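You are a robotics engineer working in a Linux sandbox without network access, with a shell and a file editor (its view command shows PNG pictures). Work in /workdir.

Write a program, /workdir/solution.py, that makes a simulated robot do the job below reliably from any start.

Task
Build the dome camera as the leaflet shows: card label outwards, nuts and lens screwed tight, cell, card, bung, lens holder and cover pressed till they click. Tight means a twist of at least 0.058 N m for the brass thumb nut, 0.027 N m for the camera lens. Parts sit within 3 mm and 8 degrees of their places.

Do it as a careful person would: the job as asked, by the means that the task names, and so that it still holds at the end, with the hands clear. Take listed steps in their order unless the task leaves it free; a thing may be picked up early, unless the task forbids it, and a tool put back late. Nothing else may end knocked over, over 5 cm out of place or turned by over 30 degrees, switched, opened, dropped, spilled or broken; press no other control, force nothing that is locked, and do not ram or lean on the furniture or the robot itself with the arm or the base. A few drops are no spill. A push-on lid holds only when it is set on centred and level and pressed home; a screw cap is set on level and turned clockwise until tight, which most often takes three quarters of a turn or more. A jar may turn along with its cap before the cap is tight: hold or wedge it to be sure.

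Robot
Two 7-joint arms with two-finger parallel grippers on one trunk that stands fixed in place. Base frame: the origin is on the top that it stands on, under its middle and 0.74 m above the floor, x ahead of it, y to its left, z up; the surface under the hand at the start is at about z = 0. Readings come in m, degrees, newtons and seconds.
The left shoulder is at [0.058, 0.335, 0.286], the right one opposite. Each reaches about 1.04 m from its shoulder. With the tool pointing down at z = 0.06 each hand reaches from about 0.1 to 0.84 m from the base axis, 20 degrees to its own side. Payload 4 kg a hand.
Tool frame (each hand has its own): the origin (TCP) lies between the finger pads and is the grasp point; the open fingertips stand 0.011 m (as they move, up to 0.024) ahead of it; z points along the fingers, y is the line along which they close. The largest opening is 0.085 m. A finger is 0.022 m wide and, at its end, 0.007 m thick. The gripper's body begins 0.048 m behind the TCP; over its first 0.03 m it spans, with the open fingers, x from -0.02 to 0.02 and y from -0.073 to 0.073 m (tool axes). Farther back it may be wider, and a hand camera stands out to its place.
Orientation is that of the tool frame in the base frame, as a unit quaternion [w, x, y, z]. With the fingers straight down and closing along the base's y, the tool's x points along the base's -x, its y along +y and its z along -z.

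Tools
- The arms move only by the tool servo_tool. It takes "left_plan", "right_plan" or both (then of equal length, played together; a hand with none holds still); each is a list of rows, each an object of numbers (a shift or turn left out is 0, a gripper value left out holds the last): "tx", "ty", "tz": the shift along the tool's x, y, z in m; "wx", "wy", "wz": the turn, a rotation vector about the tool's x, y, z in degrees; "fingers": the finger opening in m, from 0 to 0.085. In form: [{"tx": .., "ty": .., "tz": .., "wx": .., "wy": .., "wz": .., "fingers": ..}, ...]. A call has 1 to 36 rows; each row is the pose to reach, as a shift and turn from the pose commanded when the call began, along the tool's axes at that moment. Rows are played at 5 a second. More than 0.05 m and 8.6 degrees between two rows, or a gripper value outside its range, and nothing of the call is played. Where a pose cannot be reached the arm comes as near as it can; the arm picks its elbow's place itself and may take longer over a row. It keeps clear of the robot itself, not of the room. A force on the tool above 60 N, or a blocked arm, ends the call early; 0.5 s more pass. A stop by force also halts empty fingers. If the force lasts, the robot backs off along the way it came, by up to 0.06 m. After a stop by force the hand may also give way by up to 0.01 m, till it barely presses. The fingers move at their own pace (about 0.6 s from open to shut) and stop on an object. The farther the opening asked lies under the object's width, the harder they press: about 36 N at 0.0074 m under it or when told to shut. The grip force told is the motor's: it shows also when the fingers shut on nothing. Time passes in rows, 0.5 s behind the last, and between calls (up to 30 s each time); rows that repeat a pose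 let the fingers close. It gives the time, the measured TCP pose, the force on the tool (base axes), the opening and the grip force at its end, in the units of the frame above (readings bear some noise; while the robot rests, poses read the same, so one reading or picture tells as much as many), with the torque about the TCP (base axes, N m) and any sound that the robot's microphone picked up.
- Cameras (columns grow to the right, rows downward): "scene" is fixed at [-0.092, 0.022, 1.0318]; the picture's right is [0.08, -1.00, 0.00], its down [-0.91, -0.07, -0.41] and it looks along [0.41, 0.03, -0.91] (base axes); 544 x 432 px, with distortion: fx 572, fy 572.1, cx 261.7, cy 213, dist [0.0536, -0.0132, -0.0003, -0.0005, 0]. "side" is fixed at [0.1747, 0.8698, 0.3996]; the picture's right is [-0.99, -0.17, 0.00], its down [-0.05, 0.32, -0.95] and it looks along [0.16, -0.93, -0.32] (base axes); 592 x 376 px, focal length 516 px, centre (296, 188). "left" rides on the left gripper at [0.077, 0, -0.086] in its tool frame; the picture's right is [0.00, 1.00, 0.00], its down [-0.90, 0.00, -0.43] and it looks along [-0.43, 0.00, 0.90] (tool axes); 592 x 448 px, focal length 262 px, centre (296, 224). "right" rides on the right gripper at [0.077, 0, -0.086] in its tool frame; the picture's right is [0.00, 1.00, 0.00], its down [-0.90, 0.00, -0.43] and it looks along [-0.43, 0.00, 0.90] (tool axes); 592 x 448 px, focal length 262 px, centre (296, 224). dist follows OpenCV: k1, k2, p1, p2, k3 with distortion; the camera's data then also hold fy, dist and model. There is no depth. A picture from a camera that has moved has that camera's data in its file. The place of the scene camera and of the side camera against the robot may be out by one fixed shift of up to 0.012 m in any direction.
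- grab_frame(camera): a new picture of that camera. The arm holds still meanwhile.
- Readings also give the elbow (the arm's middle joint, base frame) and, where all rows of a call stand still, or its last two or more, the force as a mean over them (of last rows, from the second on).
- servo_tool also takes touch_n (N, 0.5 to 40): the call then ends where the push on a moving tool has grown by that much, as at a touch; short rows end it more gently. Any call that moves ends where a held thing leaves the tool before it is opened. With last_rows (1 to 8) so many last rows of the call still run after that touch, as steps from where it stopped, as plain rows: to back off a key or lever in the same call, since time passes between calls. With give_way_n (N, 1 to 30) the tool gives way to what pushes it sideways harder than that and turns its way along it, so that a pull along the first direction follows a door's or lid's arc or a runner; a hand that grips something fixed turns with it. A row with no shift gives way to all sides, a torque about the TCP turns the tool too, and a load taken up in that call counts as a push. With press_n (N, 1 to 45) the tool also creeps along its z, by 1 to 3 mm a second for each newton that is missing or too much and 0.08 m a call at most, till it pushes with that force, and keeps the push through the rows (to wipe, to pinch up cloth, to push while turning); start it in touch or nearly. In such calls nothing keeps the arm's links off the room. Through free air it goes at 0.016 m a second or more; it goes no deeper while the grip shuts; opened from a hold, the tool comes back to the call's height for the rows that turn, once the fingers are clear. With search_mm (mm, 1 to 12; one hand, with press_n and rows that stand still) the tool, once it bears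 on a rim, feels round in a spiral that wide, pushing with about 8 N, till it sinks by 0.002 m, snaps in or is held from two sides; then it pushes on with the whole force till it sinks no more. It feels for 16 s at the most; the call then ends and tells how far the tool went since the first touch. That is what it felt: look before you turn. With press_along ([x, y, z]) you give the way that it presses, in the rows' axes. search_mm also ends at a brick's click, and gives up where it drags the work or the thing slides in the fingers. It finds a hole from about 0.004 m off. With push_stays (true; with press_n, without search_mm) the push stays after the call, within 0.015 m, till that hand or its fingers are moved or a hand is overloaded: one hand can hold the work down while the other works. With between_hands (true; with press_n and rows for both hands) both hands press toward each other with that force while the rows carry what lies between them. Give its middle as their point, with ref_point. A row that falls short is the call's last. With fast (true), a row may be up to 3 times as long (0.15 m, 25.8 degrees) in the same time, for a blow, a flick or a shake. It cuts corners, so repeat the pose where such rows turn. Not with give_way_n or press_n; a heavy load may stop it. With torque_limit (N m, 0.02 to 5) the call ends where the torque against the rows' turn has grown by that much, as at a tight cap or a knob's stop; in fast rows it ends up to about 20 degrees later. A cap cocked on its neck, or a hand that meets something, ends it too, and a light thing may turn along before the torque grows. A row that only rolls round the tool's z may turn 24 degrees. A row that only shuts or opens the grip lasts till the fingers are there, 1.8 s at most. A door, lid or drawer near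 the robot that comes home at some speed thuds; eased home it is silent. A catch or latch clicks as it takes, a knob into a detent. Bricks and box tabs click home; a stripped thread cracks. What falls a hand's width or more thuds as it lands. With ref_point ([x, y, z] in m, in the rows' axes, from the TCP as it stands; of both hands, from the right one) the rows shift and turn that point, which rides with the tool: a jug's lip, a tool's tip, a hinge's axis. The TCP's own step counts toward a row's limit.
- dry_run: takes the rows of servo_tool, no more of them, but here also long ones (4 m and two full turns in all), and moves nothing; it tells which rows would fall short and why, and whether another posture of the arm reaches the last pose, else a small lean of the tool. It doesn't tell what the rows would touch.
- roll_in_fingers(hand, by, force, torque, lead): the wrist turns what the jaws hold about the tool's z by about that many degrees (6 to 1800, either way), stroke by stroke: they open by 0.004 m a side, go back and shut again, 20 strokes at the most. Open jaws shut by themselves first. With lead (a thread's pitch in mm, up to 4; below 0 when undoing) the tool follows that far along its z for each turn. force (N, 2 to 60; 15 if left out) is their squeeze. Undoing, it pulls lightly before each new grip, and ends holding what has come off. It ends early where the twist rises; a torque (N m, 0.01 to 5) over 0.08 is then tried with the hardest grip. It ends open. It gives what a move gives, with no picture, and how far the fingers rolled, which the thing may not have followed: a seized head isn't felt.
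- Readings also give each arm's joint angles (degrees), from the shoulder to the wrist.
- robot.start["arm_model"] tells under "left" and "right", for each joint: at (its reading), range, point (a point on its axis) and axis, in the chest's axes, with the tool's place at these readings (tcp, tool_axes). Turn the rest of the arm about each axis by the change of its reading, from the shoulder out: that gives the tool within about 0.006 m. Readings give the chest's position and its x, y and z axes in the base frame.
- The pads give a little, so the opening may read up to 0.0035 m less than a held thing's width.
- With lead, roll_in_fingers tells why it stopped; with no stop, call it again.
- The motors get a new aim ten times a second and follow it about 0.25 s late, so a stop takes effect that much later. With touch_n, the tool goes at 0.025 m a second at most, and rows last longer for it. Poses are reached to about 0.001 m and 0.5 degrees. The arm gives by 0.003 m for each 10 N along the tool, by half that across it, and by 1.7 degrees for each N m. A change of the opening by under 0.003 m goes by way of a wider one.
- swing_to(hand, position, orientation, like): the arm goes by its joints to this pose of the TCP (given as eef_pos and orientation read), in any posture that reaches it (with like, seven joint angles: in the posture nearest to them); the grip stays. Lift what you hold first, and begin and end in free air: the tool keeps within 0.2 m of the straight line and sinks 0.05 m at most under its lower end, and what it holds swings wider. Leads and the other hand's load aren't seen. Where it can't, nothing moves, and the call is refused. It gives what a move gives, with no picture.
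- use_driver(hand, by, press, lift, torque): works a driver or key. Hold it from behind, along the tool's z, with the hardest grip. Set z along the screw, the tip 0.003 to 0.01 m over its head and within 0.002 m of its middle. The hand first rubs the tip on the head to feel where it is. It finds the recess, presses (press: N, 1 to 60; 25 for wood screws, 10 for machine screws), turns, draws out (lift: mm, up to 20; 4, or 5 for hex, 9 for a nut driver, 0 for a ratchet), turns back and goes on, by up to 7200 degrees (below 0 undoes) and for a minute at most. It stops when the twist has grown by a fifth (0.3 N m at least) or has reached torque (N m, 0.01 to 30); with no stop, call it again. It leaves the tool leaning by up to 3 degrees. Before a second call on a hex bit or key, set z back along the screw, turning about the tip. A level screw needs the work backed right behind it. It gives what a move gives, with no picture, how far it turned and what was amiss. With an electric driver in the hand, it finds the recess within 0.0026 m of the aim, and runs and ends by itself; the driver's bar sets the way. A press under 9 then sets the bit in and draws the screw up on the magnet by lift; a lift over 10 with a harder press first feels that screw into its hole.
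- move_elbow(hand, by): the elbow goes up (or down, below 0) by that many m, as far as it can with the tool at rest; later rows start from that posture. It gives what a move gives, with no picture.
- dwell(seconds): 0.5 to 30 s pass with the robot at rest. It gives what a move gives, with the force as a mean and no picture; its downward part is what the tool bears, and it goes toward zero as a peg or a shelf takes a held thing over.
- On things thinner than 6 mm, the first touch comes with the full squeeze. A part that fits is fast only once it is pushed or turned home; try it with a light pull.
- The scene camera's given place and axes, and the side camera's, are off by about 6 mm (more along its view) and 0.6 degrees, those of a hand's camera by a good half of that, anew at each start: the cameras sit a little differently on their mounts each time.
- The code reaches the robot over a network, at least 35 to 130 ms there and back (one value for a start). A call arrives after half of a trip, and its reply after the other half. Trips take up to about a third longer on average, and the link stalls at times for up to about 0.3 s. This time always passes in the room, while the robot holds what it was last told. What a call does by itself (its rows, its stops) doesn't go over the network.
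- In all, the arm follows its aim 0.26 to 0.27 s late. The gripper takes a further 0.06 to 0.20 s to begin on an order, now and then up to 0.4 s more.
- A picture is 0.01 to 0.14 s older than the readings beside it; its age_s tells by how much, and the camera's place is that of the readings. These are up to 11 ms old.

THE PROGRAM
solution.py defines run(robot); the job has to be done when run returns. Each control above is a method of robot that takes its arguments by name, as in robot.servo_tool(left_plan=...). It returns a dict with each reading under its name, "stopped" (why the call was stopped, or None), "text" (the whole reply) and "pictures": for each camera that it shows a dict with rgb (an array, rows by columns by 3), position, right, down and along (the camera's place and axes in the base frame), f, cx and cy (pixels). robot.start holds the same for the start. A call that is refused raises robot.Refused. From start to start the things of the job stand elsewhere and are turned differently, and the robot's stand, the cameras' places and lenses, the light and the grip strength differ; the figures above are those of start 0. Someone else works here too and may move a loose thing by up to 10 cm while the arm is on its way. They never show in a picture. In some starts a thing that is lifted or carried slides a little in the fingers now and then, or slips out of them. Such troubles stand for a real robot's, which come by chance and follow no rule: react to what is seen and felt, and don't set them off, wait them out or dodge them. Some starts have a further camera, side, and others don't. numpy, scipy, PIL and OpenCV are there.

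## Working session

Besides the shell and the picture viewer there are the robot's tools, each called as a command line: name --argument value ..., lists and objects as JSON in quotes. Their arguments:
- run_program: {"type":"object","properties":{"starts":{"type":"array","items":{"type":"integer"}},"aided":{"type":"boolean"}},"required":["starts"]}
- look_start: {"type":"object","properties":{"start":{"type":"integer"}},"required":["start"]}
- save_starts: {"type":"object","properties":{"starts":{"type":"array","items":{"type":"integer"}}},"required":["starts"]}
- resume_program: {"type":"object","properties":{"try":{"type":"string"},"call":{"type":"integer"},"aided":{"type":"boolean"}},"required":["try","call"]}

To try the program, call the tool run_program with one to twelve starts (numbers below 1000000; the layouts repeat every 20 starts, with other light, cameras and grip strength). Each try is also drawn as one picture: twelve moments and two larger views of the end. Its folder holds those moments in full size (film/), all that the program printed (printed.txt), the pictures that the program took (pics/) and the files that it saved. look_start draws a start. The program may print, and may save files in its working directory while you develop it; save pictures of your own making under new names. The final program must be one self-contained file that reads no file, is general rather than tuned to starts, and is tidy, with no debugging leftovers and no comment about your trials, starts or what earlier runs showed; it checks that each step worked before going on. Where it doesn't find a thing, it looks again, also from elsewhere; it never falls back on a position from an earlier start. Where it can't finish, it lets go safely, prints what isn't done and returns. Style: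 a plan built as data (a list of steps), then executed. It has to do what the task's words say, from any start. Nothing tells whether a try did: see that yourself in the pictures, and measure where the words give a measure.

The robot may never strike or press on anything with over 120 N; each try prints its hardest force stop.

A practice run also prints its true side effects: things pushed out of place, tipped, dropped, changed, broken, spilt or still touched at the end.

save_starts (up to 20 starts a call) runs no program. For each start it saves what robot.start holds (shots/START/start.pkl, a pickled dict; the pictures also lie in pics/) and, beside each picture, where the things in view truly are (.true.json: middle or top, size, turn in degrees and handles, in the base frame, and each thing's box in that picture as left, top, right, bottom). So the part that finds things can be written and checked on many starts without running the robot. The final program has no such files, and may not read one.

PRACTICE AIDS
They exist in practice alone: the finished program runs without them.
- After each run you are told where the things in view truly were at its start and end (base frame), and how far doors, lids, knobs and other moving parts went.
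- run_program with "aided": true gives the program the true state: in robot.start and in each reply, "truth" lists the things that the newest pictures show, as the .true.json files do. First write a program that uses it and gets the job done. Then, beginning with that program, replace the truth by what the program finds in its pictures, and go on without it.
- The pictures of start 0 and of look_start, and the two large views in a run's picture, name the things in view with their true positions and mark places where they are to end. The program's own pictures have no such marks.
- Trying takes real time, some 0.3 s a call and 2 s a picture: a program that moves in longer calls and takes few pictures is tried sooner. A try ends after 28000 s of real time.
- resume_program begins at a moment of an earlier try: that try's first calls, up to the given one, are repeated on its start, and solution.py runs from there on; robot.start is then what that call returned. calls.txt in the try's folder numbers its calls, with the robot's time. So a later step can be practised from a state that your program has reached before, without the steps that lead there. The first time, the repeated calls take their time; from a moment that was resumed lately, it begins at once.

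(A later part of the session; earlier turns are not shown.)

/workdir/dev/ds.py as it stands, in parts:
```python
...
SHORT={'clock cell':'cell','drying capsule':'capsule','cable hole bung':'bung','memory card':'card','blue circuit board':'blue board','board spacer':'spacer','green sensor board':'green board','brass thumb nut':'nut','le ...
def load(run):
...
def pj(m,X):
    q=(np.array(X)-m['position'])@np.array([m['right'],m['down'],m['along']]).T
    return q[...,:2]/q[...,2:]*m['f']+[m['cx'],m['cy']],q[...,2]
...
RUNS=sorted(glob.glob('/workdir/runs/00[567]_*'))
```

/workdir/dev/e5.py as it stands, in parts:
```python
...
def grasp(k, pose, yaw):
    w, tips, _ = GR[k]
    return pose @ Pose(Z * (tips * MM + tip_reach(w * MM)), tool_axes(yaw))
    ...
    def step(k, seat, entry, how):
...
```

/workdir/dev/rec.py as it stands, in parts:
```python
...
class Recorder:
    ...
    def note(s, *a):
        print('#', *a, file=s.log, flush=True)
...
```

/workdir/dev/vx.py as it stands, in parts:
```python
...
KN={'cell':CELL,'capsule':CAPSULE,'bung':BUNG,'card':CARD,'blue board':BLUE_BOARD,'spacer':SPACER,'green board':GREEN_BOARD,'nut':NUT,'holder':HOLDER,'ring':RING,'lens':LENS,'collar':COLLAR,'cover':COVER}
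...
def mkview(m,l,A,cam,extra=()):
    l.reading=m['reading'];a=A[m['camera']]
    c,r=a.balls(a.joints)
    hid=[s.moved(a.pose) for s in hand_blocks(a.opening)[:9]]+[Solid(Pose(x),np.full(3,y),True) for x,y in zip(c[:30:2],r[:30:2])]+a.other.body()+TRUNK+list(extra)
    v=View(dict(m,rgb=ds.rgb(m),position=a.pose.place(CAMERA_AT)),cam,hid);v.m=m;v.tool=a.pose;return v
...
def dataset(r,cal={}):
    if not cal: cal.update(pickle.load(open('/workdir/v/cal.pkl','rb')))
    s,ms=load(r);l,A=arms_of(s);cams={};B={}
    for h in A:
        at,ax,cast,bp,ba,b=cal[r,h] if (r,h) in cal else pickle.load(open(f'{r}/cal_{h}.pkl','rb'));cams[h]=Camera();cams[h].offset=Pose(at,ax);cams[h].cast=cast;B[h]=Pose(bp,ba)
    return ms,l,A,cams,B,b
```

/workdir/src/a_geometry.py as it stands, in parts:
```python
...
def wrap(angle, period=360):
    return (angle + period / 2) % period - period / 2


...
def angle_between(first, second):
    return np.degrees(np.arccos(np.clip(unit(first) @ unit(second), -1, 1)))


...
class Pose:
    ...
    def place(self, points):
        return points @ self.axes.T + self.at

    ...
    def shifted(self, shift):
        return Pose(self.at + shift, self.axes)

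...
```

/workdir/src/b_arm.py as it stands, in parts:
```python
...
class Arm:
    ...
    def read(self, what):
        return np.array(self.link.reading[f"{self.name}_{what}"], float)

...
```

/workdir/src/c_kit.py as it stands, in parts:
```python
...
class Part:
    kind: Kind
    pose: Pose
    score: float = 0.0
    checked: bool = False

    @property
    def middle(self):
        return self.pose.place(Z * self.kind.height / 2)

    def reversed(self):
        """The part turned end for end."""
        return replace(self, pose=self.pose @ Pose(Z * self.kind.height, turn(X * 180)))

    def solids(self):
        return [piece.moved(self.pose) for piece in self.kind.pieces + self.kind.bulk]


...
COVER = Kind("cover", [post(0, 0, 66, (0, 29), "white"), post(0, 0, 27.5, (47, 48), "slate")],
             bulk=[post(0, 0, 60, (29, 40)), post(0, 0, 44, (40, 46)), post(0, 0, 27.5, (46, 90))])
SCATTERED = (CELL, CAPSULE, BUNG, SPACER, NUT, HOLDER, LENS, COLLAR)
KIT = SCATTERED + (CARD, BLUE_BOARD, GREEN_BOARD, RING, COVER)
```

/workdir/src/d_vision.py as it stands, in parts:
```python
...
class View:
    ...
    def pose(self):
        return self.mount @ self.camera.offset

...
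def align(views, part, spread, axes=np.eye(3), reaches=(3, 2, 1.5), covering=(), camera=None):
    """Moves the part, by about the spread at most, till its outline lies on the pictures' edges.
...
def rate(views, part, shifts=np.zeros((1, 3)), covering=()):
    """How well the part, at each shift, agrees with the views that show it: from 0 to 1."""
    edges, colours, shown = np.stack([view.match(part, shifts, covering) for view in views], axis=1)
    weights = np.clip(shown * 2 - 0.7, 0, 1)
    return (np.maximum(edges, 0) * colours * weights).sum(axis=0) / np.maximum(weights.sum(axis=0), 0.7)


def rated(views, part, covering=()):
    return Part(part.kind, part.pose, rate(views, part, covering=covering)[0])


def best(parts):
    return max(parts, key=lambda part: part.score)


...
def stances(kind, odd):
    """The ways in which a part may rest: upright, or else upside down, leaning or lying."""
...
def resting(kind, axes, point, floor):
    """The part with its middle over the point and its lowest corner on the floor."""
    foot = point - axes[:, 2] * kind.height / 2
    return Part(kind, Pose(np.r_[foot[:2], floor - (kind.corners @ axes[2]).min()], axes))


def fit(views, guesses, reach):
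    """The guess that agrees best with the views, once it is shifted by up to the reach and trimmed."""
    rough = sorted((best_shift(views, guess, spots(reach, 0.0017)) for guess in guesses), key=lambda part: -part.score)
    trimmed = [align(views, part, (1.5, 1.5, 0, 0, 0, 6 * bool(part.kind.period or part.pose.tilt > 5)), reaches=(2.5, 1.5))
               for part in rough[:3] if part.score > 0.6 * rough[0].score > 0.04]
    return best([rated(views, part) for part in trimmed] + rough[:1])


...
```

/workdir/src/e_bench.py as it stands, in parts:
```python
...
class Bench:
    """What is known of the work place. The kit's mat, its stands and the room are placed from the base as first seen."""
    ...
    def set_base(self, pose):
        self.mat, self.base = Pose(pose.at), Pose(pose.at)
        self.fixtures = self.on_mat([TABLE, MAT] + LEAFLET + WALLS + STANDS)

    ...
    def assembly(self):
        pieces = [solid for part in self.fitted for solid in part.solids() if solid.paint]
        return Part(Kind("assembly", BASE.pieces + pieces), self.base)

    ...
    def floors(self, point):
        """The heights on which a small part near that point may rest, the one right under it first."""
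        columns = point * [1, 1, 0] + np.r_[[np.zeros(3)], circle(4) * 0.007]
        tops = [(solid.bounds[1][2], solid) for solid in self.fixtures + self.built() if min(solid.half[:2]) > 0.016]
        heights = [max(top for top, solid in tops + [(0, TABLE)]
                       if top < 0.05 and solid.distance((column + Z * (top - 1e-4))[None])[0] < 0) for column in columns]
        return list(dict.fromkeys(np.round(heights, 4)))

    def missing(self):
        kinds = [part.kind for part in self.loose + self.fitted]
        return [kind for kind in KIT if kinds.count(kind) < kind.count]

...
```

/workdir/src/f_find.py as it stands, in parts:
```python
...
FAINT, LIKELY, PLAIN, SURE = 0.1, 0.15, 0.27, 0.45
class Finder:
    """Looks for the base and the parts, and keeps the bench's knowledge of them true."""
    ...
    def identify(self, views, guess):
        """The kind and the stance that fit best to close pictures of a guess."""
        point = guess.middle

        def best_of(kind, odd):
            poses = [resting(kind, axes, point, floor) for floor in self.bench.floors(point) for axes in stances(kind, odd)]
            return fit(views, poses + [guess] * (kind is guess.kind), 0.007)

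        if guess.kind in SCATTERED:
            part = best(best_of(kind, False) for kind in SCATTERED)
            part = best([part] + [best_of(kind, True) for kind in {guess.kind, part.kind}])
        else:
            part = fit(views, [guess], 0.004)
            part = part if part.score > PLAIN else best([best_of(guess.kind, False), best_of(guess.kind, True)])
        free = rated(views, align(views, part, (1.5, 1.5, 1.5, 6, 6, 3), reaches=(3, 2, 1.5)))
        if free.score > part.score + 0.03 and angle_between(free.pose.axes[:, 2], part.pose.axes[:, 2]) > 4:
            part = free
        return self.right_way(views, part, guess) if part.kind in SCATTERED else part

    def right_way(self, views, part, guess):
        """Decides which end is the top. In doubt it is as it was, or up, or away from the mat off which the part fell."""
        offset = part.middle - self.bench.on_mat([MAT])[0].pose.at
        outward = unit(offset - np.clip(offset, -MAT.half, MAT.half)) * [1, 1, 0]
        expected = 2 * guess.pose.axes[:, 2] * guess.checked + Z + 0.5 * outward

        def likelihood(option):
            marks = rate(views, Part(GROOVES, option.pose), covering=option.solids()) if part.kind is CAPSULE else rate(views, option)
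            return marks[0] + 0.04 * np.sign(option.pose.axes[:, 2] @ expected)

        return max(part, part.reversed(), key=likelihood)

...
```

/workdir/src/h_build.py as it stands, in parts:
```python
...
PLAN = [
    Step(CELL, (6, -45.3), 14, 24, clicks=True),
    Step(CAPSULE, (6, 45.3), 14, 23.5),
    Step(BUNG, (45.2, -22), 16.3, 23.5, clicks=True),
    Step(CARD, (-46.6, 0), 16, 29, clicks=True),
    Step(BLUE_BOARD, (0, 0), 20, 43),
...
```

View /workdir/start0/pics/000_scene.png

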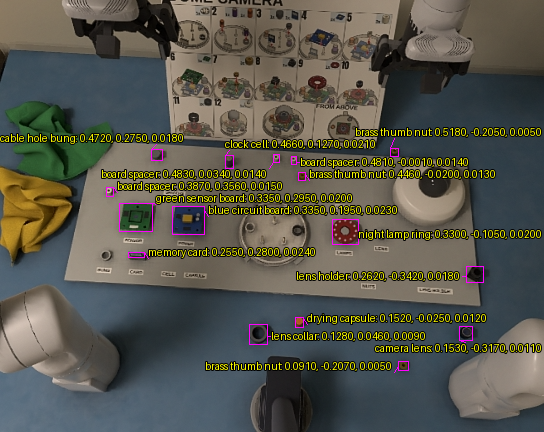

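```bash
cd /workdir/dev; cat > t12.py <<'EOF'
from vx import *
cv2.setNumThreads(1)
rng=np.random.default_rng(0)
for r in RUNS[int(sys.argv[1]):10:2]:
    ms,l,A,cams,B,b=dataset(r);bench=Bench();bench.set_base(Pose(b));F=Finder([],bench);T={};t0=time.time()
    for m in ms:
        for t in m['truth']:
            if SHORT.get(t['name']) in KN: T[t['name'],tuple(np.round(t['centre'],2))]=t
    for t in T.values():
        k=KN[SHORT[t['name']]];c=np.array(t['centre']);cand=[]
        if k not in SCATTERED: continue
        for m in ms:
            u,d=pj(m,c)
            if .1<d<.26+.1*(k is COVER) and 60<u[0]<530 and 60<u[1]<270 and any(np.allclose(q['centre'],c,atol=.003) for q in m['truth']): cand.append((float(d),m['index'],m))
        cand=[x[2] for x in sorted(cand)]
        if not cand: continue
        second=next((m for m in cand if angle_between(m['position']-c,cand[0]['position']-c)>25),None)
        vs=[mkview(m,l,A,cams[m['camera']]) for m in [cand[0],second] if m]
        pt=c+rng.normal(0,.001,3);fl=bench.floors(pt);res={}
        for name,sel in (('up',lambda t:t<5),('inv',lambda t:t>170),('lean',lambda t:5<t<60),('lie',lambda t:60<t<120)):
            st=[a for a in stances(k,False)+stances(k,True) if sel(angle_between(a[:,2],Z))]
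            res[name]=fit(vs,[resting(k,a,pt,f) for f in fl for a in st],.007)
        p=res['up'];free=rated(vs,align(vs,p,(1.5,1.5,1.5,6,6,3),reaches=(3,2,1.5)));fz=rated(vs,align(vs,p,(1.5,1.5,1.5,0,0,3*bool(k.period)),reaches=(3,2,1.5)))
        print(r[-7:],k.name[-6:].ljust(6),len(vs),'t%3d'%t['tilt'],'fl',len(fl),' '.join('%s %.2f'%(n,q.score) for n,q in res.items()),'free %.2f t%d'%(free.score,free.pose.tilt),'fz %.2f dz %.1f'%(fz.score,(fz.pose.at-p.pose.at)[2]*1e3),'e',((p.middle-c)*1e3).round(1),flush=True)
EOF
(python t12.py 0 > /tmp/o0 &  python t12.py 1 > /tmp/o1; wait); cat /tmp/o0 /tmp/o1 | sort -k2,2 -s | cut -c3-
```

```text
art13 apsule 2 t  0 fl 1 up 0.61 inv 0.60 lean 0.36 lie 0.30 free 0.59 t0 fz 0.60 dz -0.0 e [ 0.9 -0.   0. ]
tart0 apsule 1 t  0 fl 1 up 0.66 inv 0.65 lean 0.51 lie 0.27 free 0.68 t3 fz 0.66 dz -6.1 e [ 0.7 -0.5  0. ]
art12 apsule 2 t  0 fl 1 up 0.70 inv 0.69 lean 0.39 lie 0.18 free 0.72 t1 fz 0.70 dz 0.4 e [-0.5 -0.1  0. ]
art17 apsule 1 t 90 fl 1 up 0.02 inv 0.02 lean 0.05 lie 0.35 free 0.01 t5 fz 0.01 dz -0.6 e [-5.7  5.5  6. ]
tart3 apsule 2 t  0 fl 1 up 0.73 inv 0.74 lean 0.40 lie 0.30 free 0.74 t1 fz 0.73 dz -0.0 e [-0.3 -0.6  0. ]
tart6 apsule 2 t  0 fl 1 up 0.64 inv 0.65 lean 0.43 lie 0.32 free 0.64 t0 fz 0.63 dz 1.3 e [-0.8  0.6 -1. ]
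art10 apsule 2 t  0 fl 1 up 0.53 inv 0.53 lean 0.31 lie 0.11 free 0.49 t1 fz 0.51 dz -0.5 e [-0.2 -0.3  0. ]
art19 apsule 2 t  0 fl 1 up 0.60 inv 0.60 lean 0.37 lie 0.10 free 0.56 t3 fz 0.60 dz -0.0 e [-0.1  0.3  0. ]
tart7 apsule 2 t  0 fl 1 up 0.67 inv 0.67 lean 0.32 lie 0.19 free 0.69 t3 fz 0.66 dz 0.3 e [0.4 0.4 0. ]
art13 bung   2 t  0 fl 1 up 0.34 inv 0.14 lean 0.31 lie 0.17 free 0.41 t5 fz 0.37 dz -1.7 e [ 0.4  1.  -0.5]
tart0 bung   2 t  0 fl 1 up 0.45 inv 0.20 lean 0.30 lie 0.19 free 0.44 t2 fz 0.44 dz -0.1 e [ 0.   0.4 -0.5]
art12 bung   1 t  0 fl 1 up 0.59 inv 0.24 lean 0.46 lie 0.28 free 0.58 t2 fz 0.60 dz 1.7 e [ 0.2  0.1 -0.5]
art17 bung   2 t  0 fl 1 up 0.51 inv 0.18 lean 0.43 lie 0.19 free 0.53 t2 fz 0.51 dz -0.1 e [-0.7 -0.1 -0.5]
tart3 bung   2 t  0 fl 1 up 0.56 inv 0.22 lean 0.42 lie 0.14 free 0.57 t1 fz 0.56 dz -0.3 e [ 0.9  0.6 -0.5]
tart6 bung   2 t  0 fl 1 up 0.52 inv 0.29 lean 0.54 lie 0.18 free 0.54 t5 fz 0.51 dz -0.6 e [ 0.4  0.6 -0.5]
art10 bung   2 t  0 fl 2 up 0.45 inv 0.21 lean 0.48 lie 0.18 free 0.46 t6 fz 0.42 dz -1.1 e [-1.3  0.4 -0.5]
art19 bung   1 t  0 fl 2 up 0.54 inv 0.35 lean 0.65 lie 0.23 free 0.54 t8 fz 0.54 dz 1.1 e [-0.   3.3 -8.5]
tart7 bung   1 t  0 fl 1 up 0.51 inv 0.33 lean 0.60 lie 0.20 free 0.53 t0 fz 0.53 dz -2.8 e [ 0.9 -0.5 -0.5]
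art13 cell   2 t  0 fl 2 up 0.49 inv 0.23 lean 0.26 lie 0.23 free 0.49 t1 fz 0.48 dz -0.1 e [ 0.5  0.7 -0.3]
tart0 cell   2 t  0 fl 1 up 0.59 inv 0.23 lean 0.41 lie 0.16 free 0.62 t2 fz 0.61 dz 0.5 e [ 0.8  0.1 -0.3]
art12 cell   2 t  0 fl 1 up 0.59 inv 0.27 lean 0.38 lie 0.15 free 0.61 t1 fz 0.60 dz 0.3 e [ 0.6  0.3 -0.3]
art17 cell   2 t  0 fl 1 up 0.60 inv 0.27 lean 0.41 lie 0.12 free 0.61 t0 fz 0.61 dz 1.3 e [ 0.3 -0.1 -1.3]
tart3 cell   2 t  0 fl 1 up 0.68 inv 0.27 lean 0.47 lie 0.19 free 0.69 t1 fz 0.69 dz 0.6 e [ 0.3  0.4 -0.3]
tart6 cell   1 t  0 fl 1 up 0.63 inv 0.24 lean 0.47 lie 0.26 free 0.62 t2 fz 0.62 dz -2.0 e [-1.  -0.4 -0.3]
art10 cell   2 t  0 fl 1 up 0.54 inv 0.33 lean 0.34 lie 0.25 free 0.62 t3 fz 0.65 dz 1.7 e [-1.   0.8 -1.3]
art16 cell   2 t  0 fl 1 up 0.74 inv 0.31 lean 0.39 lie 0.19 free 0.77 t0 fz 0.76 dz 0.5 e [ 0.4  0.6 -0.3]
art19 cell   2 t  0 fl 1 up 0.56 inv 0.15 lean 0.43 lie 0.22 free 0.56 t2 fz 0.56 dz -0.7 e [-0.2 -0.4 -0.3]
tart7 cell   2 t  0 fl 1 up 0.51 inv 0.26 lean 0.28 lie 0.20 free 0.60 t1 fz 0.62 dz 0.8 e [ 0.7 -0.2 -0.3]
art13 collar 2 t  0 fl 1 up 0.49 inv 0.49 lean 0.27 lie 0.09 free 0.52 t1 fz 0.50 dz 0.9 e [0.4 0.2 0. ]
tart0 collar 1 t  0 fl 1 up 0.62 inv 0.62 lean 0.35 lie 0.11 free 0.62 t0 fz 0.62 dz -0.4 e [-1.4  0.3  0. ]
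art12 collar 2 t 30 fl 1 up 0.24 inv 0.24 lean 0.53 lie 0.15 free 0.28 t4 fz 0.23 dz -0.4 e [-1.3  0.6 -7. ]
art17 collar 2 t  0 fl 1 up 0.62 inv 0.63 lean 0.31 lie 0.17 free 0.64 t0 fz 0.64 dz -0.7 e [0.4 0.6 0. ]
tart3 collar 2 t  0 fl 2 up 0.65 inv 0.65 lean 0.41 lie 0.14 free 0.66 t0 fz 0.65 dz -0.2 e [-0.   0.3  0. ]
tart6 collar 2 t  0 fl 1 up 0.50 inv 0.50 lean 0.30 lie 0.18 free 0.63 t1 fz 0.63 dz 1.4 e [-0.5 -1.1  0. ]
art10 collar 2 t  0 fl 1 up 0.44 inv 0.44 lean 0.31 lie 0.11 free 0.60 t1 fz 0.60 dz 1.8 e [0.1 1.3 0. ]
art16 collar 1 t  0 fl 1 up 0.76 inv 0.76 lean 0.42 lie 0.27 free 0.75 t0 fz 0.76 dz -1.0 e [1.1 0.2 0. ]
art19 collar 2 t 21 fl 1 up 0.24 inv 0.24 lean 0.57 lie 0.15 free 0.42 t6 fz 0.28 dz 2.3 e [-1.6 -1.8 -5. ]
tart7 collar 2 t  0 fl 1 up 0.57 inv 0.57 lean 0.34 lie 0.17 free 0.61 t0 fz 0.60 dz 0.9 e [1.  0.5 0. ]
art13 holder 2 t  0 fl 1 up 0.45 inv 0.26 lean 0.32 lie 0.25 free 0.52 t0 fz 0.51 dz 2.2 e [0.8 0.2 0. ]
tart0 holder 1 t  0 fl 1 up 0.50 inv 0.30 lean 0.27 lie 0.34 free 0.52 t1 fz 0.52 dz -2.7 e [-0.1  0.3  0. ]
art12 holder 1 t  0 fl 1 up 0.40 inv 0.17 lean 0.28 lie 0.18 free 0.41 t1 fz 0.41 dz -2.2 e [-0.1 -0.8  0. ]
art17 holder 2 t  0 fl 1 up 0.51 inv 0.32 lean 0.37 lie 0.26 free 0.52 t1 fz 0.53 dz 0.5 e [ 0.5 -0.6  0. ]
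tart3 holder 2 t  0 fl 1 up 0.43 inv 0.20 lean 0.25 lie 0.26 free 0.45 t1 fz 0.45 dz 0.5 e [ 0.5 -0.3  0. ]
tart6 holder 1 t  0 fl 1 up 0.33 inv 0.26 lean 0.27 lie 0.40 free 0.36 t16 fz 0.32 dz 0.7 e [-1.  -0.2  0. ]
art10 holder 2 t  0 fl 1 up 0.47 inv 0.29 lean 0.29 lie 0.27 free 0.52 t0 fz 0.52 dz 1.4 e [-0.3 -0.   0. ]
art16 holder 2 t  0 fl 1 up 0.45 inv 0.28 lean 0.27 lie 0.24 free 0.46 t1 fz 0.44 dz 0.5 e [0.7 0.4 0. ]
art19 holder 1 t  0 fl 1 up 0.41 inv 0.30 lean 0.37 lie 0.29 free 0.43 t3 fz 0.41 dz -0.2 e [ 0.3 -0.9  0. ]
tart7 holder 2 t  0 fl 1 up 0.39 inv 0.18 lean 0.18 lie 0.19 free 0.38 t2 fz 0.39 dz 0.9 e [ 0.5 -0.3  0. ]
art13 lens   2 t  0 fl 1 up 0.72 inv 0.25 lean 0.55 lie 0.25 free 0.72 t4 fz 0.74 dz 0.3 e [ 0.3  1.4 -0.5]
tart0 lens   2 t  0 fl 1 up 0.46 inv 0.14 lean 0.44 lie 0.18 free 0.49 t0 fz 0.46 dz 0.6 e [-1.9  0.2 -0.5]
art12 lens   2 t  0 fl 1 up 0.72 inv 0.29 lean 0.61 lie 0.33 free 0.74 t0 fz 0.74 dz 0.5 e [ 0.8 -0.4 -0.5]
art17 lens   2 t  0 fl 1 up 0.69 inv 0.26 lean 0.47 lie 0.23 free 0.70 t0 fz 0.70 dz -0.7 e [-0.4  0.4 -0.5]
tart3 lens   2 t  0 fl 2 up 0.64 inv 0.24 lean 0.49 lie 0.20 free 0.62 t2 fz 0.62 dz -0.3 e [ 0.7  0.5 -0.5]
tart6 lens   2 t  0 fl 1 up 0.55 inv 0.19 lean 0.43 lie 0.24 free 0.62 t4 fz 0.63 dz 1.0 e [ 0.2  0.2 -0.5]
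art10 lens   1 t  0 fl 1 up 0.43 inv 0.21 lean 0.47 lie 0.20 free 0.44 t1 fz 0.43 dz -4.3 e [-0.5  0.3 -0.5]
art16 lens   1 t180 fl 1 up 0.13 inv 0.39 lean 0.12 lie 0.21 free 0.12 t5 fz 0.11 dz 0.7 e [ 1.9 -2.3 -0.5]
art19 lens   2 t  0 fl 1 up 0.49 inv 0.12 lean 0.46 lie 0.14 free 0.52 t0 fz 0.53 dz 1.4 e [-0.1  1.  -0.5]
tart7 lens   2 t  0 fl 1 up 0.71 inv 0.32 lean 0.53 lie 0.27 free 0.74 t0 fz 0.74 dz 0.6 e [ 0.6  0.2 -0.5]
art13 nut    1 t  0 fl 1 up 0.62 inv 0.62 lean 0.56 lie 0.30 free 0.65 t11 fz 0.60 dz 7.5 e [-0.3 -0.7  0. ]
art13 nut    2 t  0 fl 1 up 0.49 inv 0.49 lean 0.37 lie 0.24 free 0.50 t2 fz 0.50 dz 0.9 e [ 0.8 -0.3  0. ]
art13 nut    2 t  0 fl 1 up 0.57 inv 0.57 lean 0.49 lie 0.39 free 0.53 t2 fz 0.51 dz 0.3 e [-0.9 -0.5  0. ]
tart0 nut    2 t  0 fl 1 up 0.51 inv 0.52 lean 0.46 lie 0.36 free 0.69 t3 fz 0.67 dz 1.7 e [0.4 0.4 0. ]
tart0 nut    2 t  0 fl 1 up 0.37 inv 0.37 lean 0.31 lie 0.23 free 0.40 t6 fz 0.37 dz -0.1 e [-0.2 -0.2  0. ]
tart0 nut    2 t  0 fl 1 up 0.60 inv 0.59 lean 0.56 lie 0.32 free 0.59 t3 fz 0.60 dz -2.2 e [0.3 0.3 0. ]
art12 nut    2 t  0 fl 1 up 0.62 inv 0.62 lean 0.54 lie 0.35 free 0.66 t2 fz 0.63 dz 1.4 e [0.1 0.6 0. ]
art12 nut    1 t  0 fl 1 up 0.46 inv 0.49 lean 0.38 lie 0.31 free 0.51 t5 fz 0.48 dz -3.7 e [ 1.2 -0.3  0. ]
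art12 nut    1 t  0 fl 1 up 0.59 inv 0.59 lean 0.70 lie 0.40 free 0.57 t5 fz 0.58 dz 2.7 e [ 0.3 -0.2  0. ]
art17 nut    2 t  0 fl 1 up 0.49 inv 0.49 lean 0.46 lie 0.33 free 0.50 t4 fz 0.50 dz 0.3 e [-0.1  0.1  0. ]
art17 nut    2 t  0 fl 1 up 0.41 inv 0.41 lean 0.41 lie 0.29 free 0.42 t6 fz 0.40 dz -1.0 e [-1.3 -0.4  0. ]
tart3 nut    2 t  0 fl 1 up 0.56 inv 0.56 lean 0.50 lie 0.30 free 0.57 t0 fz 0.56 dz -0.1 e [0.8 0.5 0. ]
tart3 nut    2 t  0 fl 1 up 0.44 inv 0.44 lean 0.33 lie 0.23 free 0.46 t2 fz 0.45 dz 0.2 e [-0.2  0.5  0. ]
tart3 nut    2 t 90 fl 1 up 0.28 inv 0.28 lean 0.33 lie 0.38 free 0.28 t3 fz 0.27 dz 0.5 e [-3.5  0.9 -2. ]
tart6 nut    2 t  0 fl 1 up 0.49 inv 0.50 lean 0.40 lie 0.37 free 0.73 t1 fz 0.71 dz 1.0 e [0.2 1.2 0. ]
tart6 nut    2 t  0 fl 1 up 0.70 inv 0.69 lean 0.51 lie 0.32 free 0.70 t1 fz 0.69 dz 0.5 e [-0.5  0.1  0. ]
tart6 nut    2 t 90 fl 1 up 0.28 inv 0.28 lean 0.34 lie 0.47 free 0.29 t8 fz 0.27 dz -1.0 e [ 0.6 -2.4 -2. ]
art10 nut    2 t 90 fl 1 up 0.26 inv 0.26 lean 0.33 lie 0.50 free 0.23 t2 fz 0.27 dz 0.5 e [ 0.8  0.5 -2. ]
art10 nut    2 t  0 fl 1 up 0.58 inv 0.57 lean 0.53 lie 0.35 free 0.64 t0 fz 0.64 dz 1.1 e [ 0.1 -0.2  0. ]
art10 nut    1 t  0 fl 1 up 0.55 inv 0.55 lean 0.44 lie 0.31 free 0.56 t3 fz 0.55 dz 0.2 e [ 0.7 -0.6  0. ]
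art16 nut    2 t  0 fl 1 up 0.68 inv 0.68 lean 0.48 lie 0.31 free 0.69 t0 fz 0.68 dz 0.0 e [0.3 0.6 0. ]
art16 nut    2 t  0 fl 1 up 0.50 inv 0.50 lean 0.34 lie 0.24 free 0.52 t1 fz 0.53 dz -1.1 e [-0.9  0.4  0. ]
art16 nut    1 t  0 fl 1 up 0.44 inv 0.44 lean 0.32 lie 0.21 free 0.43 t1 fz 0.43 dz 0.7 e [-0.3 -0.1  0. ]
art19 nut    2 t  0 fl 1 up 0.61 inv 0.61 lean 0.54 lie 0.33 free 0.67 t0 fz 0.67 dz 1.4 e [-0.6  0.6  0. ]
art19 nut    2 t  0 fl 2 up 0.59 inv 0.59 lean 0.49 lie 0.32 free 0.60 t4 fz 0.60 dz 0.6 e [1.1 0.1 0. ]
art19 nut    2 t  0 fl 1 up 0.64 inv 0.64 lean 0.53 lie 0.36 free 0.64 t3 fz 0.65 dz 0.7 e [-0.3 -0.   0. ]
tart7 nut    2 t  0 fl 1 up 0.46 inv 0.46 lean 0.28 lie 0.23 free 0.46 t1 fz 0.46 dz 0.1 e [0.3 0.8 0. ]
tart7 nut    2 t 90 fl 1 up 0.30 inv 0.29 lean 0.40 lie 0.45 free 0.37 t10 fz 0.32 dz 0.6 e [-0.6 -1.5 -2. ]
tart7 nut    2 t  0 fl 1 up 0.36 inv 0.36 lean 0.27 lie 0.19 free 0.36 t7 fz 0.33 dz -0.1 e [1.6 0.9 0. ]
art13 spacer 2 t  0 fl 1 up 0.58 inv 0.57 lean 0.44 lie 0.27 free 0.61 t4 fz 0.61 dz 0.7 e [1.7 1.2 0. ]
art13 spacer 2 t  0 fl 1 up 0.60 inv 0.60 lean 0.67 lie 0.28 free 0.58 t1 fz 0.60 dz 0.1 e [-0.4  0.9  0. ]
art13 spacer 2 t  0 fl 1 up 0.60 inv 0.60 lean 0.72 lie 0.39 free 0.58 t2 fz 0.60 dz -0.0 e [-0.   0.4  0. ]
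tart0 spacer 2 t  0 fl 1 up 0.56 inv 0.56 lean 0.61 lie 0.31 free 0.59 t0 fz 0.59 dz 0.9 e [-0.4  0.5 -1. ]
tart0 spacer 2 t  0 fl 1 up 0.65 inv 0.65 lean 0.55 lie 0.28 free 0.67 t1 fz 0.67 dz 0.6 e [-0.4  0.8  0. ]
tart0 spacer 2 t  0 fl 1 up 0.57 inv 0.57 lean 0.56 lie 0.30 free 0.58 t1 fz 0.57 dz 0.8 e [0.  0.9 0. ]
art12 spacer 1 t  0 fl 1 up 0.62 inv 0.65 lean 0.39 lie 0.49 free 0.64 t1 fz 0.64 dz -3.9 e [-0.4  0.  -1. ]
art12 spacer 2 t  0 fl 1 up 0.66 inv 0.66 lean 0.58 lie 0.36 free 0.71 t0 fz 0.71 dz 1.2 e [-0.2  0.1  0. ]
art12 spacer 2 t  0 fl 1 up 0.66 inv 0.65 lean 0.49 lie 0.34 free 0.65 t1 fz 0.67 dz 0.4 e [-0.1 -0.1 -1. ]
art17 spacer 1 t 90 fl 1 up 0.45 inv 0.45 lean 0.49 lie 0.64 free 0.51 t6 fz 0.45 dz 5.6 e [-0.6  0.9  0. ]
art17 spacer 2 t  0 fl 1 up 0.55 inv 0.55 lean 0.29 lie 0.22 free 0.54 t3 fz 0.54 dz -0.2 e [ 0.3 -0.3 -1. ]
art17 spacer 2 t  0 fl 1 up 0.63 inv 0.63 lean 0.59 lie 0.35 free 0.69 t1 fz 0.69 dz 1.2 e [-0.4  0.3  0. ]
tart3 spacer 1 t  0 fl 1 up 0.65 inv 0.65 lean 0.76 lie 0.40 free 0.64 t0 fz 0.64 dz -0.7 e [ 1.1 -0.9  0. ]
tart3 spacer 1 t  0 fl 1 up 0.59 inv 0.59 lean 0.74 lie 0.35 free 0.59 t3 fz 0.58 dz -0.6 e [-0.1 -0.8  0. ]
tart3 spacer 1 t  0 fl 1 up 0.76 inv 0.75 lean 0.78 lie 0.40 free 0.77 t2 fz 0.76 dz -1.6 e [ 0.4 -0.   0. ]
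tart6 spacer 2 t 90 fl 1 up 0.33 inv 0.33 lean 0.34 lie 0.47 free 0.29 t1 fz 0.31 dz -1.5 e [-0.2 -0.7  0. ]
tart6 spacer 2 t  0 fl 1 up 0.61 inv 0.60 lean 0.52 lie 0.34 free 0.64 t3 fz 0.62 dz 0.0 e [0.7 0.3 0. ]
tart6 spacer 2 t  0 fl 1 up 0.49 inv 0.49 lean 0.50 lie 0.28 free 0.69 t1 fz 0.69 dz 2.6 e [0.1 0.7 0. ]
art10 spacer 2 t  0 fl 1 up 0.53 inv 0.53 lean 0.58 lie 0.28 free 0.60 t1 fz 0.60 dz 1.8 e [-0.8  0.3  0. ]
art10 spacer 2 t  0 fl 1 up 0.41 inv 0.39 lean 0.28 lie 0.23 free 0.38 t4 fz 0.41 dz 0.2 e [0.6 0.2 0. ]
art10 spacer 2 t  0 fl 1 up 0.45 inv 0.43 lean 0.40 lie 0.33 free 0.49 t10 fz 0.52 dz 2.3 e [1.3 0.9 0. ]
art16 spacer 2 t  0 fl 1 up 0.68 inv 0.68 lean 0.54 lie 0.31 free 0.69 t2 fz 0.69 dz 0.3 e [0.6 0.5 0. ]
art16 spacer 2 t  0 fl 1 up 0.74 inv 0.74 lean 0.54 lie 0.38 free 0.75 t3 fz 0.75 dz 0.7 e [0.3 0.1 0. ]
art19 spacer 2 t  0 fl 1 up 0.44 inv 0.44 lean 0.47 lie 0.27 free 0.56 t3 fz 0.56 dz 0.9 e [ 0.4 -0.1  0. ]
art19 spacer 2 t  0 fl 1 up 0.58 inv 0.58 lean 0.41 lie 0.32 free 0.65 t4 fz 0.66 dz 1.3 e [ 0.4 -0.7  0. ]
art19 spacer 2 t  0 fl 1 up 0.65 inv 0.66 lean 0.48 lie 0.31 free 0.65 t0 fz 0.65 dz -0.1 e [ 0.5 -1.1  0. ]
art19 spacer 1 t  0 fl 1 up 0.64 inv 0.67 lean 0.77 lie 0.36 free 0.62 t2 fz 0.65 dz -1.5 e [ 3.4 -0.9  0. ]
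art19 spacer 2 t  0 fl 1 up 0.67 inv 0.66 lean 0.45 lie 0.39 free 0.67 t3 fz 0.67 dz -0.1 e [-0.8 -0.1  0. ]
tart7 spacer 2 t  0 fl 2 up 0.48 inv 0.48 lean 0.60 lie 0.31 free 0.65 t2 fz 0.65 dz 2.4 e [ 0.3 -0.4  0. ]
tart7 spacer 2 t  0 fl 1 up 0.60 inv 0.61 lean 0.45 lie 0.28 free 0.67 t0 fz 0.66 dz 1.0 e [ 0.5 -1.6  0. ]
tart7 spacer 2 t  0 fl 1 up 0.57 inv 0.57 lean 0.27 lie 0.30 free 0.62 t0 fz 0.62 dz -0.8 e [ 0.8 -1.4  0. ]
```

```bash
cd /workdir; python - <<'EOF'
import re
def sub(f,a,b,n=1):
    s=open(f).read(); assert s.count(a)>=1,(f,a); open(f,'w').write(s.replace(a,b) if n==0 else s.replace(a,b,n))
sub('src/c_kit.py','''    def reversed(self):''','''    @property
    def merit(self):
        """The score, marked down for a stance that is seldom met with."""
        return self.score * np.interp(self.pose.tilt, (5, 9, 50, 70), (1, 0.68, 0.68, 0.8))

    def reversed(self):''')
sub('src/d_vision.py','''    return max(parts, key=lambda part: part.score)''','''    return max(parts, key=lambda part: part.merit)''')
sub('src/d_vision.py','''for guess in guesses), key=lambda part: -part.score)
    trimmed''','''for guess in guesses), key=lambda part: -part.merit)
    trimmed''')
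sub('src/f_find.py','''            part = part if part.score > PLAIN else best([best_of(guess.kind, False), best_of(guess.kind, True)])
        free = rated(views, align(views, part, (1.5, 1.5, 1.5, 6, 6, 3), reaches=(3, 2, 1.5)))
        if free.score > part.score + 0.03 and angle_between(free.pose.axes[:, 2], part.pose.axes[:, 2]) > 4:
            part = free
        return self.right_way(views, part, guess) if part.kind in SCATTERED else part
''','''            part = part if part.score > LIKELY else best([best_of(guess.kind, False), best_of(guess.kind, True)])
        free = rated(views, align(views, part, (1.5, 1.5, 1.5, 6, 6, 3)))
        if free.merit > part.merit + 0.03 and free.pose.tilt > 7 and angle_between(free.pose.axes[:, 2], part.pose.axes[:, 2]) > 4:
            part = free
        return self.right_way(views, part, guess) if part.kind in SCATTERED and 45 < part.pose.tilt < 135 else part
''')
sub('src/f_find.py','''"""Decides which end is the top. In doubt it is as it was, or up, or away from the mat off which the part fell."""''','''"""Decides which end of a lying part is its top. In doubt it is as it was, or away from the mat off which it fell."""''')
EOF
cd dev; (python t11.py 0 > /tmp/o0 &  python t11.py 1 > /tmp/o1; wait); cat /tmp/o0 /tmp/o1 | grep -oE '^[a-z_0-9]+ [0-9]+s|[a-z]+[12] [0-9.]+ <<[^>]*>>' | tr '\n' ';' | fold -w 220
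```

```text
start13 7s;acer2 0.58 <<acer t0/0 e[1.7 1.2 0. ] ax[0. 0. 1.]>>;_start0 8s;lens2 0.46 <<lens t0/0 e[-1.9  0.2 -0.5] ax[0. 0. 1.]>>;start12 8s;oard2 0.25 <<oard t0/0 e[0.2 0.2 0.1] ax[0. 0. 1.]>>;llar2 0.53 <<llar t25/30 
e[ 0.5  0.1 -1.3] ax[-0.4 -0.   0.9]>>;start17 8s;sule1 0.35 <<sule t90/90 e[-0.1 -0.4  0.5] ax[ 0.  1. -0.]>>;oard2 0.23 <<oard t0/0 e[ 0.6 -0.2  0.1] ax[0. 0. 1.]>>;acer1 0.64 <<acer t90/90 e[-0.5  0.2  0. ] ax[ 1.  0.
 -0.]>>;card2 0.32 <<card t0/0 e[ 0.  -1.7  0.3] ax[0. 0. 1.]>>;_start3 7s;oard2 0.40 <<oard t0/0 e[ 1.7  0.  -0.2] ax[0. 0. 1.]>>;nut2 0.37 <<nut t90/90 e[-1.3 -0.  -0.2] ax[ 0.1 -1.  -0. ]>>;_start6 8s;oard2 0.22 <<oar
d t0/0 e[0.  0.  0.1] ax[0. 0. 1.]>>;acer2 0.47 <<acer t90/90 e[-0.5 -0.3  0. ] ax[ 0.1 -1.  -0. ]>>;nut2 0.47 <<nut t90/90 e[-0.1 -0.5 -0.2] ax[ 1. -0. -0.]>>;lder1 0.33 <<lder t0/0 e[-1.  -0.2  0. ] ax[0. 0. 1.]>>;star
t10 7s;oard2 0.20 <<oard t0/0 e[-0.3 -0.2  0.1] ax[0. 0. 1.]>>;card2 0.30 <<card t0/0 e[-0.1 -1.4  0.3] ax[0. 0. 1.]>>;nut2 0.50 <<nut t90/90 e[ 0.7 -0.1 -0.3] ax[ 1. -0.  0.]>>;start16 5s;lens1 0.39 <<lens t180/180 e[-1
.6 -1.2 -0.5] ax[-0. -0. -1.]>>;start19 8s;oard2 0.22 <<oard t0/0 e[ 0.7 -0.5  0.1] ax[0. 0. 1.]>>;ring2 0.56 <<ring t0/0 e[ 0.  -1.7 -0.2] ax[0. 0. 1.]>>;llar2 0.57 <<llar t25/21 e[ 1.3 -0.7  0.7] ax[-0.4  0.   0.9]>>;c
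ard2 0.41 <<card t0/0 e[ 0.  -1.7  0.3] ax[0. 0. 1.]>>;bung1 0.54 <<bung t0/0 e[-0.   3.3 -8.5] ax[0. 0. 1.]>>;acer1 0.64 <<acer t0/0 e[ 3.4 -0.9  0. ] ax[0. 0. 1.]>>;_start7 6s;acer2 0.60 <<acer t0/0 e[ 0.5 -1.6  0. ] a
x[0. 0. 1.]>>;nut2 0.45 <<nut t90/90 e[-0.1 -0.  -0.3] ax[-0. -1.  0.]>>;nut2 0.36 <<nut t0/0 e[1.6 0.9 0. ] ax[0. 0. 1.]>>;lder2 0.39 <<lder t0/0 e[ 0.5 -0.3  0. ] ax[0. 0. 1.]>>;
```

```bash
cd /workdir; cat > dev/run1.py <<'EOF'

# ---- development wrapper: logs, checkpoints
import traceback as _tb, glob as _gl, os as _os
SHORT={'clock cell':'cell','drying capsule':'capsule','cable hole bung':'bung','memory card':'card','blue circuit board':'blue board','board spacer':'spacer','green sensor board':'green board','brass thumb nut':'nut','lens holder':'lens holder','night lamp ring':'lamp ring','camera lens':'lens','lens collar':'collar','dome cover':'cover','dome camera base':'base'}
_run = run
def run(robot):
    R = Recorder(robot); note = R.note; KINDS = {k.name: k for k in KIT}
    def true_of(name, at):
        c = [t for t in getattr(R, 'truth', []) if SHORT.get(t['name']) == name]
        if not c: return ''
        t = min(c, key=lambda t: np.linalg.norm(np.array(t['centre']) - at))
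        return 'ERR %s true tilt %d yaw %d' % (((at - np.array(t['centre'])) * 1e3).round(1), t['tilt'], t['yaw'])
    def d(p):
        return 'None' if p is None else '%s %s tilt %.0f yaw %.1f s %.2f %s' % (p.kind.name, (p.middle * 1e3).round(1), p.pose.tilt, wrap(p.pose.yaw), p.score, true_of(p.kind.name, p.middle))
    def hook(cls, name, after=None, before=None):
        f = getattr(cls, name)
        def g(*a, **k):
            t0 = _tm.process_time()
            if before: before(*a, **k)
            try: r = f(*a, **k)
            except Trouble as e:
                note('TROUBLE in', name, ':', e); raise
            if after: note(name, after(r, *a, **k), 'cpu %.1f' % (_tm.process_time() - t0))
            return r
        setattr(cls, name, g)
    def tag(t):
        def f(*a, **k): R.tag = t
        return f
    hook(Finder, 'calibrate', lambda r, s, b: '%s base %s %s offs %s' % (r, (s.bench.base.at * 1e3).round(1), true_of('base', s.bench.base.at), [(h.camera.offset.at * 1e3).round(1) for h in s.hands]), tag('cal'))
    hook(Finder, 'identify', lambda r, s, v, g: '%d views: %s' % (len(v), d(r)))
    hook(Finder, 'close_views', None, tag('close'))
    hook(Finder, 'scout', lambda r, *a: len(r), tag('scout'))
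    hook(Finder, 'search', lambda r, s, *a: 'missing %s\n#   ' % [k.name for k in s.bench.missing()] + '\n#   '.join(d(p) for p in s.bench.loose if not a))
    hook(Finder, 'follow_base', lambda r, s, *a: '%s yaw %.2f score %.2f %s' % ((s.bench.base.at * 1e3).round(1), s.bench.base.yaw, rate([r], s.bench.assembly())[0], true_of('base', s.bench.base.at)), tag('base'))
    hook(Finder, 'shift_of', lambda r, s, p, v: '%s score %.2f %s' % ((r * 1e3).round(1), rate([v], Part(p.kind, p.pose.shifted(r)))[0], true_of(p.kind.name, p.middle + r)))
    hook(Finder, 'confirm', lambda r, s, h, p: 'ok ' + true_of(p.kind.name, s.bench.base.place(p.middle)))
    mv = lambda m, *a: 'None' if m is None else '%s grasp %s yaw %.0f tilt %.0f goal %s yaw %.0f' % (m.hand.name, (m.grasp.at * 1e3).round(1), wrap(m.grasp.yaw), 180 - m.grasp.tilt, (m.goal.at * 1e3).round(1), wrap(m.goal.yaw))
    hook(Planner, 'to_seat', mv); hook(Planner, 'to_mat', mv)
    hook(Builder, 'pick', lambda r, s, m: 'width %.1f foot %.1f' % (m.hand.width * 1e3, m.hand.foot * 1e3), tag('pick'))
    ft = lambda r, s, h, *a, **k: 'foot %.1f sounds %s' % (h.foot * 1e3, s.link.sounds)
    for n in ('lower', 'press'): hook(Builder, n, ft)
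    for n in ('feel_in', 'fit', 'set_down', 'put_back', 'screw', 'click'): hook(Builder, n)
    hook(Arm, 'travel')
    pk = lambda p: (p.kind.name, p.pose.at, p.pose.axes, p.score, p.checked)
    up = lambda t: Part(KINDS[t[0]], Pose(t[1], t[2]), t[3], t[4])
    def save(s, step):
        i = next(j for j, q in enumerate(PLAN0) if q is step); b = s.bench
        note('=== STEP', i, step.kind.name, 'call', R.n, 't', R.last['time'])
        _pk.dump(dict(i=i, n=R.n, time=R.last['time'], start={k: v for k, v in R.start0.items() if k != 'pictures'}, at=[R.last[h + '_eef_pos'] for h in ('left', 'right')], mat=b.mat.at, base=(b.base.at, b.base.axes), loose=[pk(p) for p in b.loose], fitted=[pk(p) for p in b.fitted],
                      hands=[(h.camera.offset.at, h.camera.offset.axes, h.camera.cast, h.splay, h.aim.at, h.aim.axes) for h in s.hands]), open('ck%02d.pkl' % i, 'wb'))
    hook(Builder, 'do', None, save)
    PLAN0 = list(PLAN); R.start0 = robot.start
    if robot.start['time'] > 5:
        cks = [_pk.load(open(f, 'rb')) for f in sorted(_gl.glob('/workdir/runs/*/ck*.pkl'))]
        ck = min(cks, key=lambda c: np.abs(np.array(c['at']) - [robot.start[h + '_eef_pos'] for h in ('left', 'right')]).sum() + 1e-5 * abs(c['time'] - robot.start['time']))
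        note('resumed at step', ck['i'], ck['time'], robot.start['time']); R.start0 = ck['start']; R.n = ck['n']
        R.start = dict(ck['start'], **{k: v for k, v in robot.start.items() if k != 'arm_model'})
        del PLAN[:ck['i']]
        def survey(s):
            b = s.bench; b.set_base(Pose(ck['mat'])); b.base = Pose(*ck['base']); b.loose = [up(p) for p in ck['loose']]; b.fitted = [up(p) for p in ck['fitted']]
            for h, t in zip(s.hands, ck['hands']): h.camera.offset = Pose(t[0], t[1]); h.camera.cast = t[2]; h.splay = t[3]; h.aim = Pose(t[4], t[5])
        Finder.survey = survey
    if 'STOP_AT' in globals(): del PLAN[len(PLAN) - (len(PLAN0) - STOP_AT):]
    try: _run(R)
    except Exception: note(_tb.format_exc()); print(_tb.format_exc()[-600:])
    note('END', R.last['time'], 'cpu', _tm.process_time())
EOF
./build dev/rec.py dev/run1.py
```

```text
1726 solution.py
```

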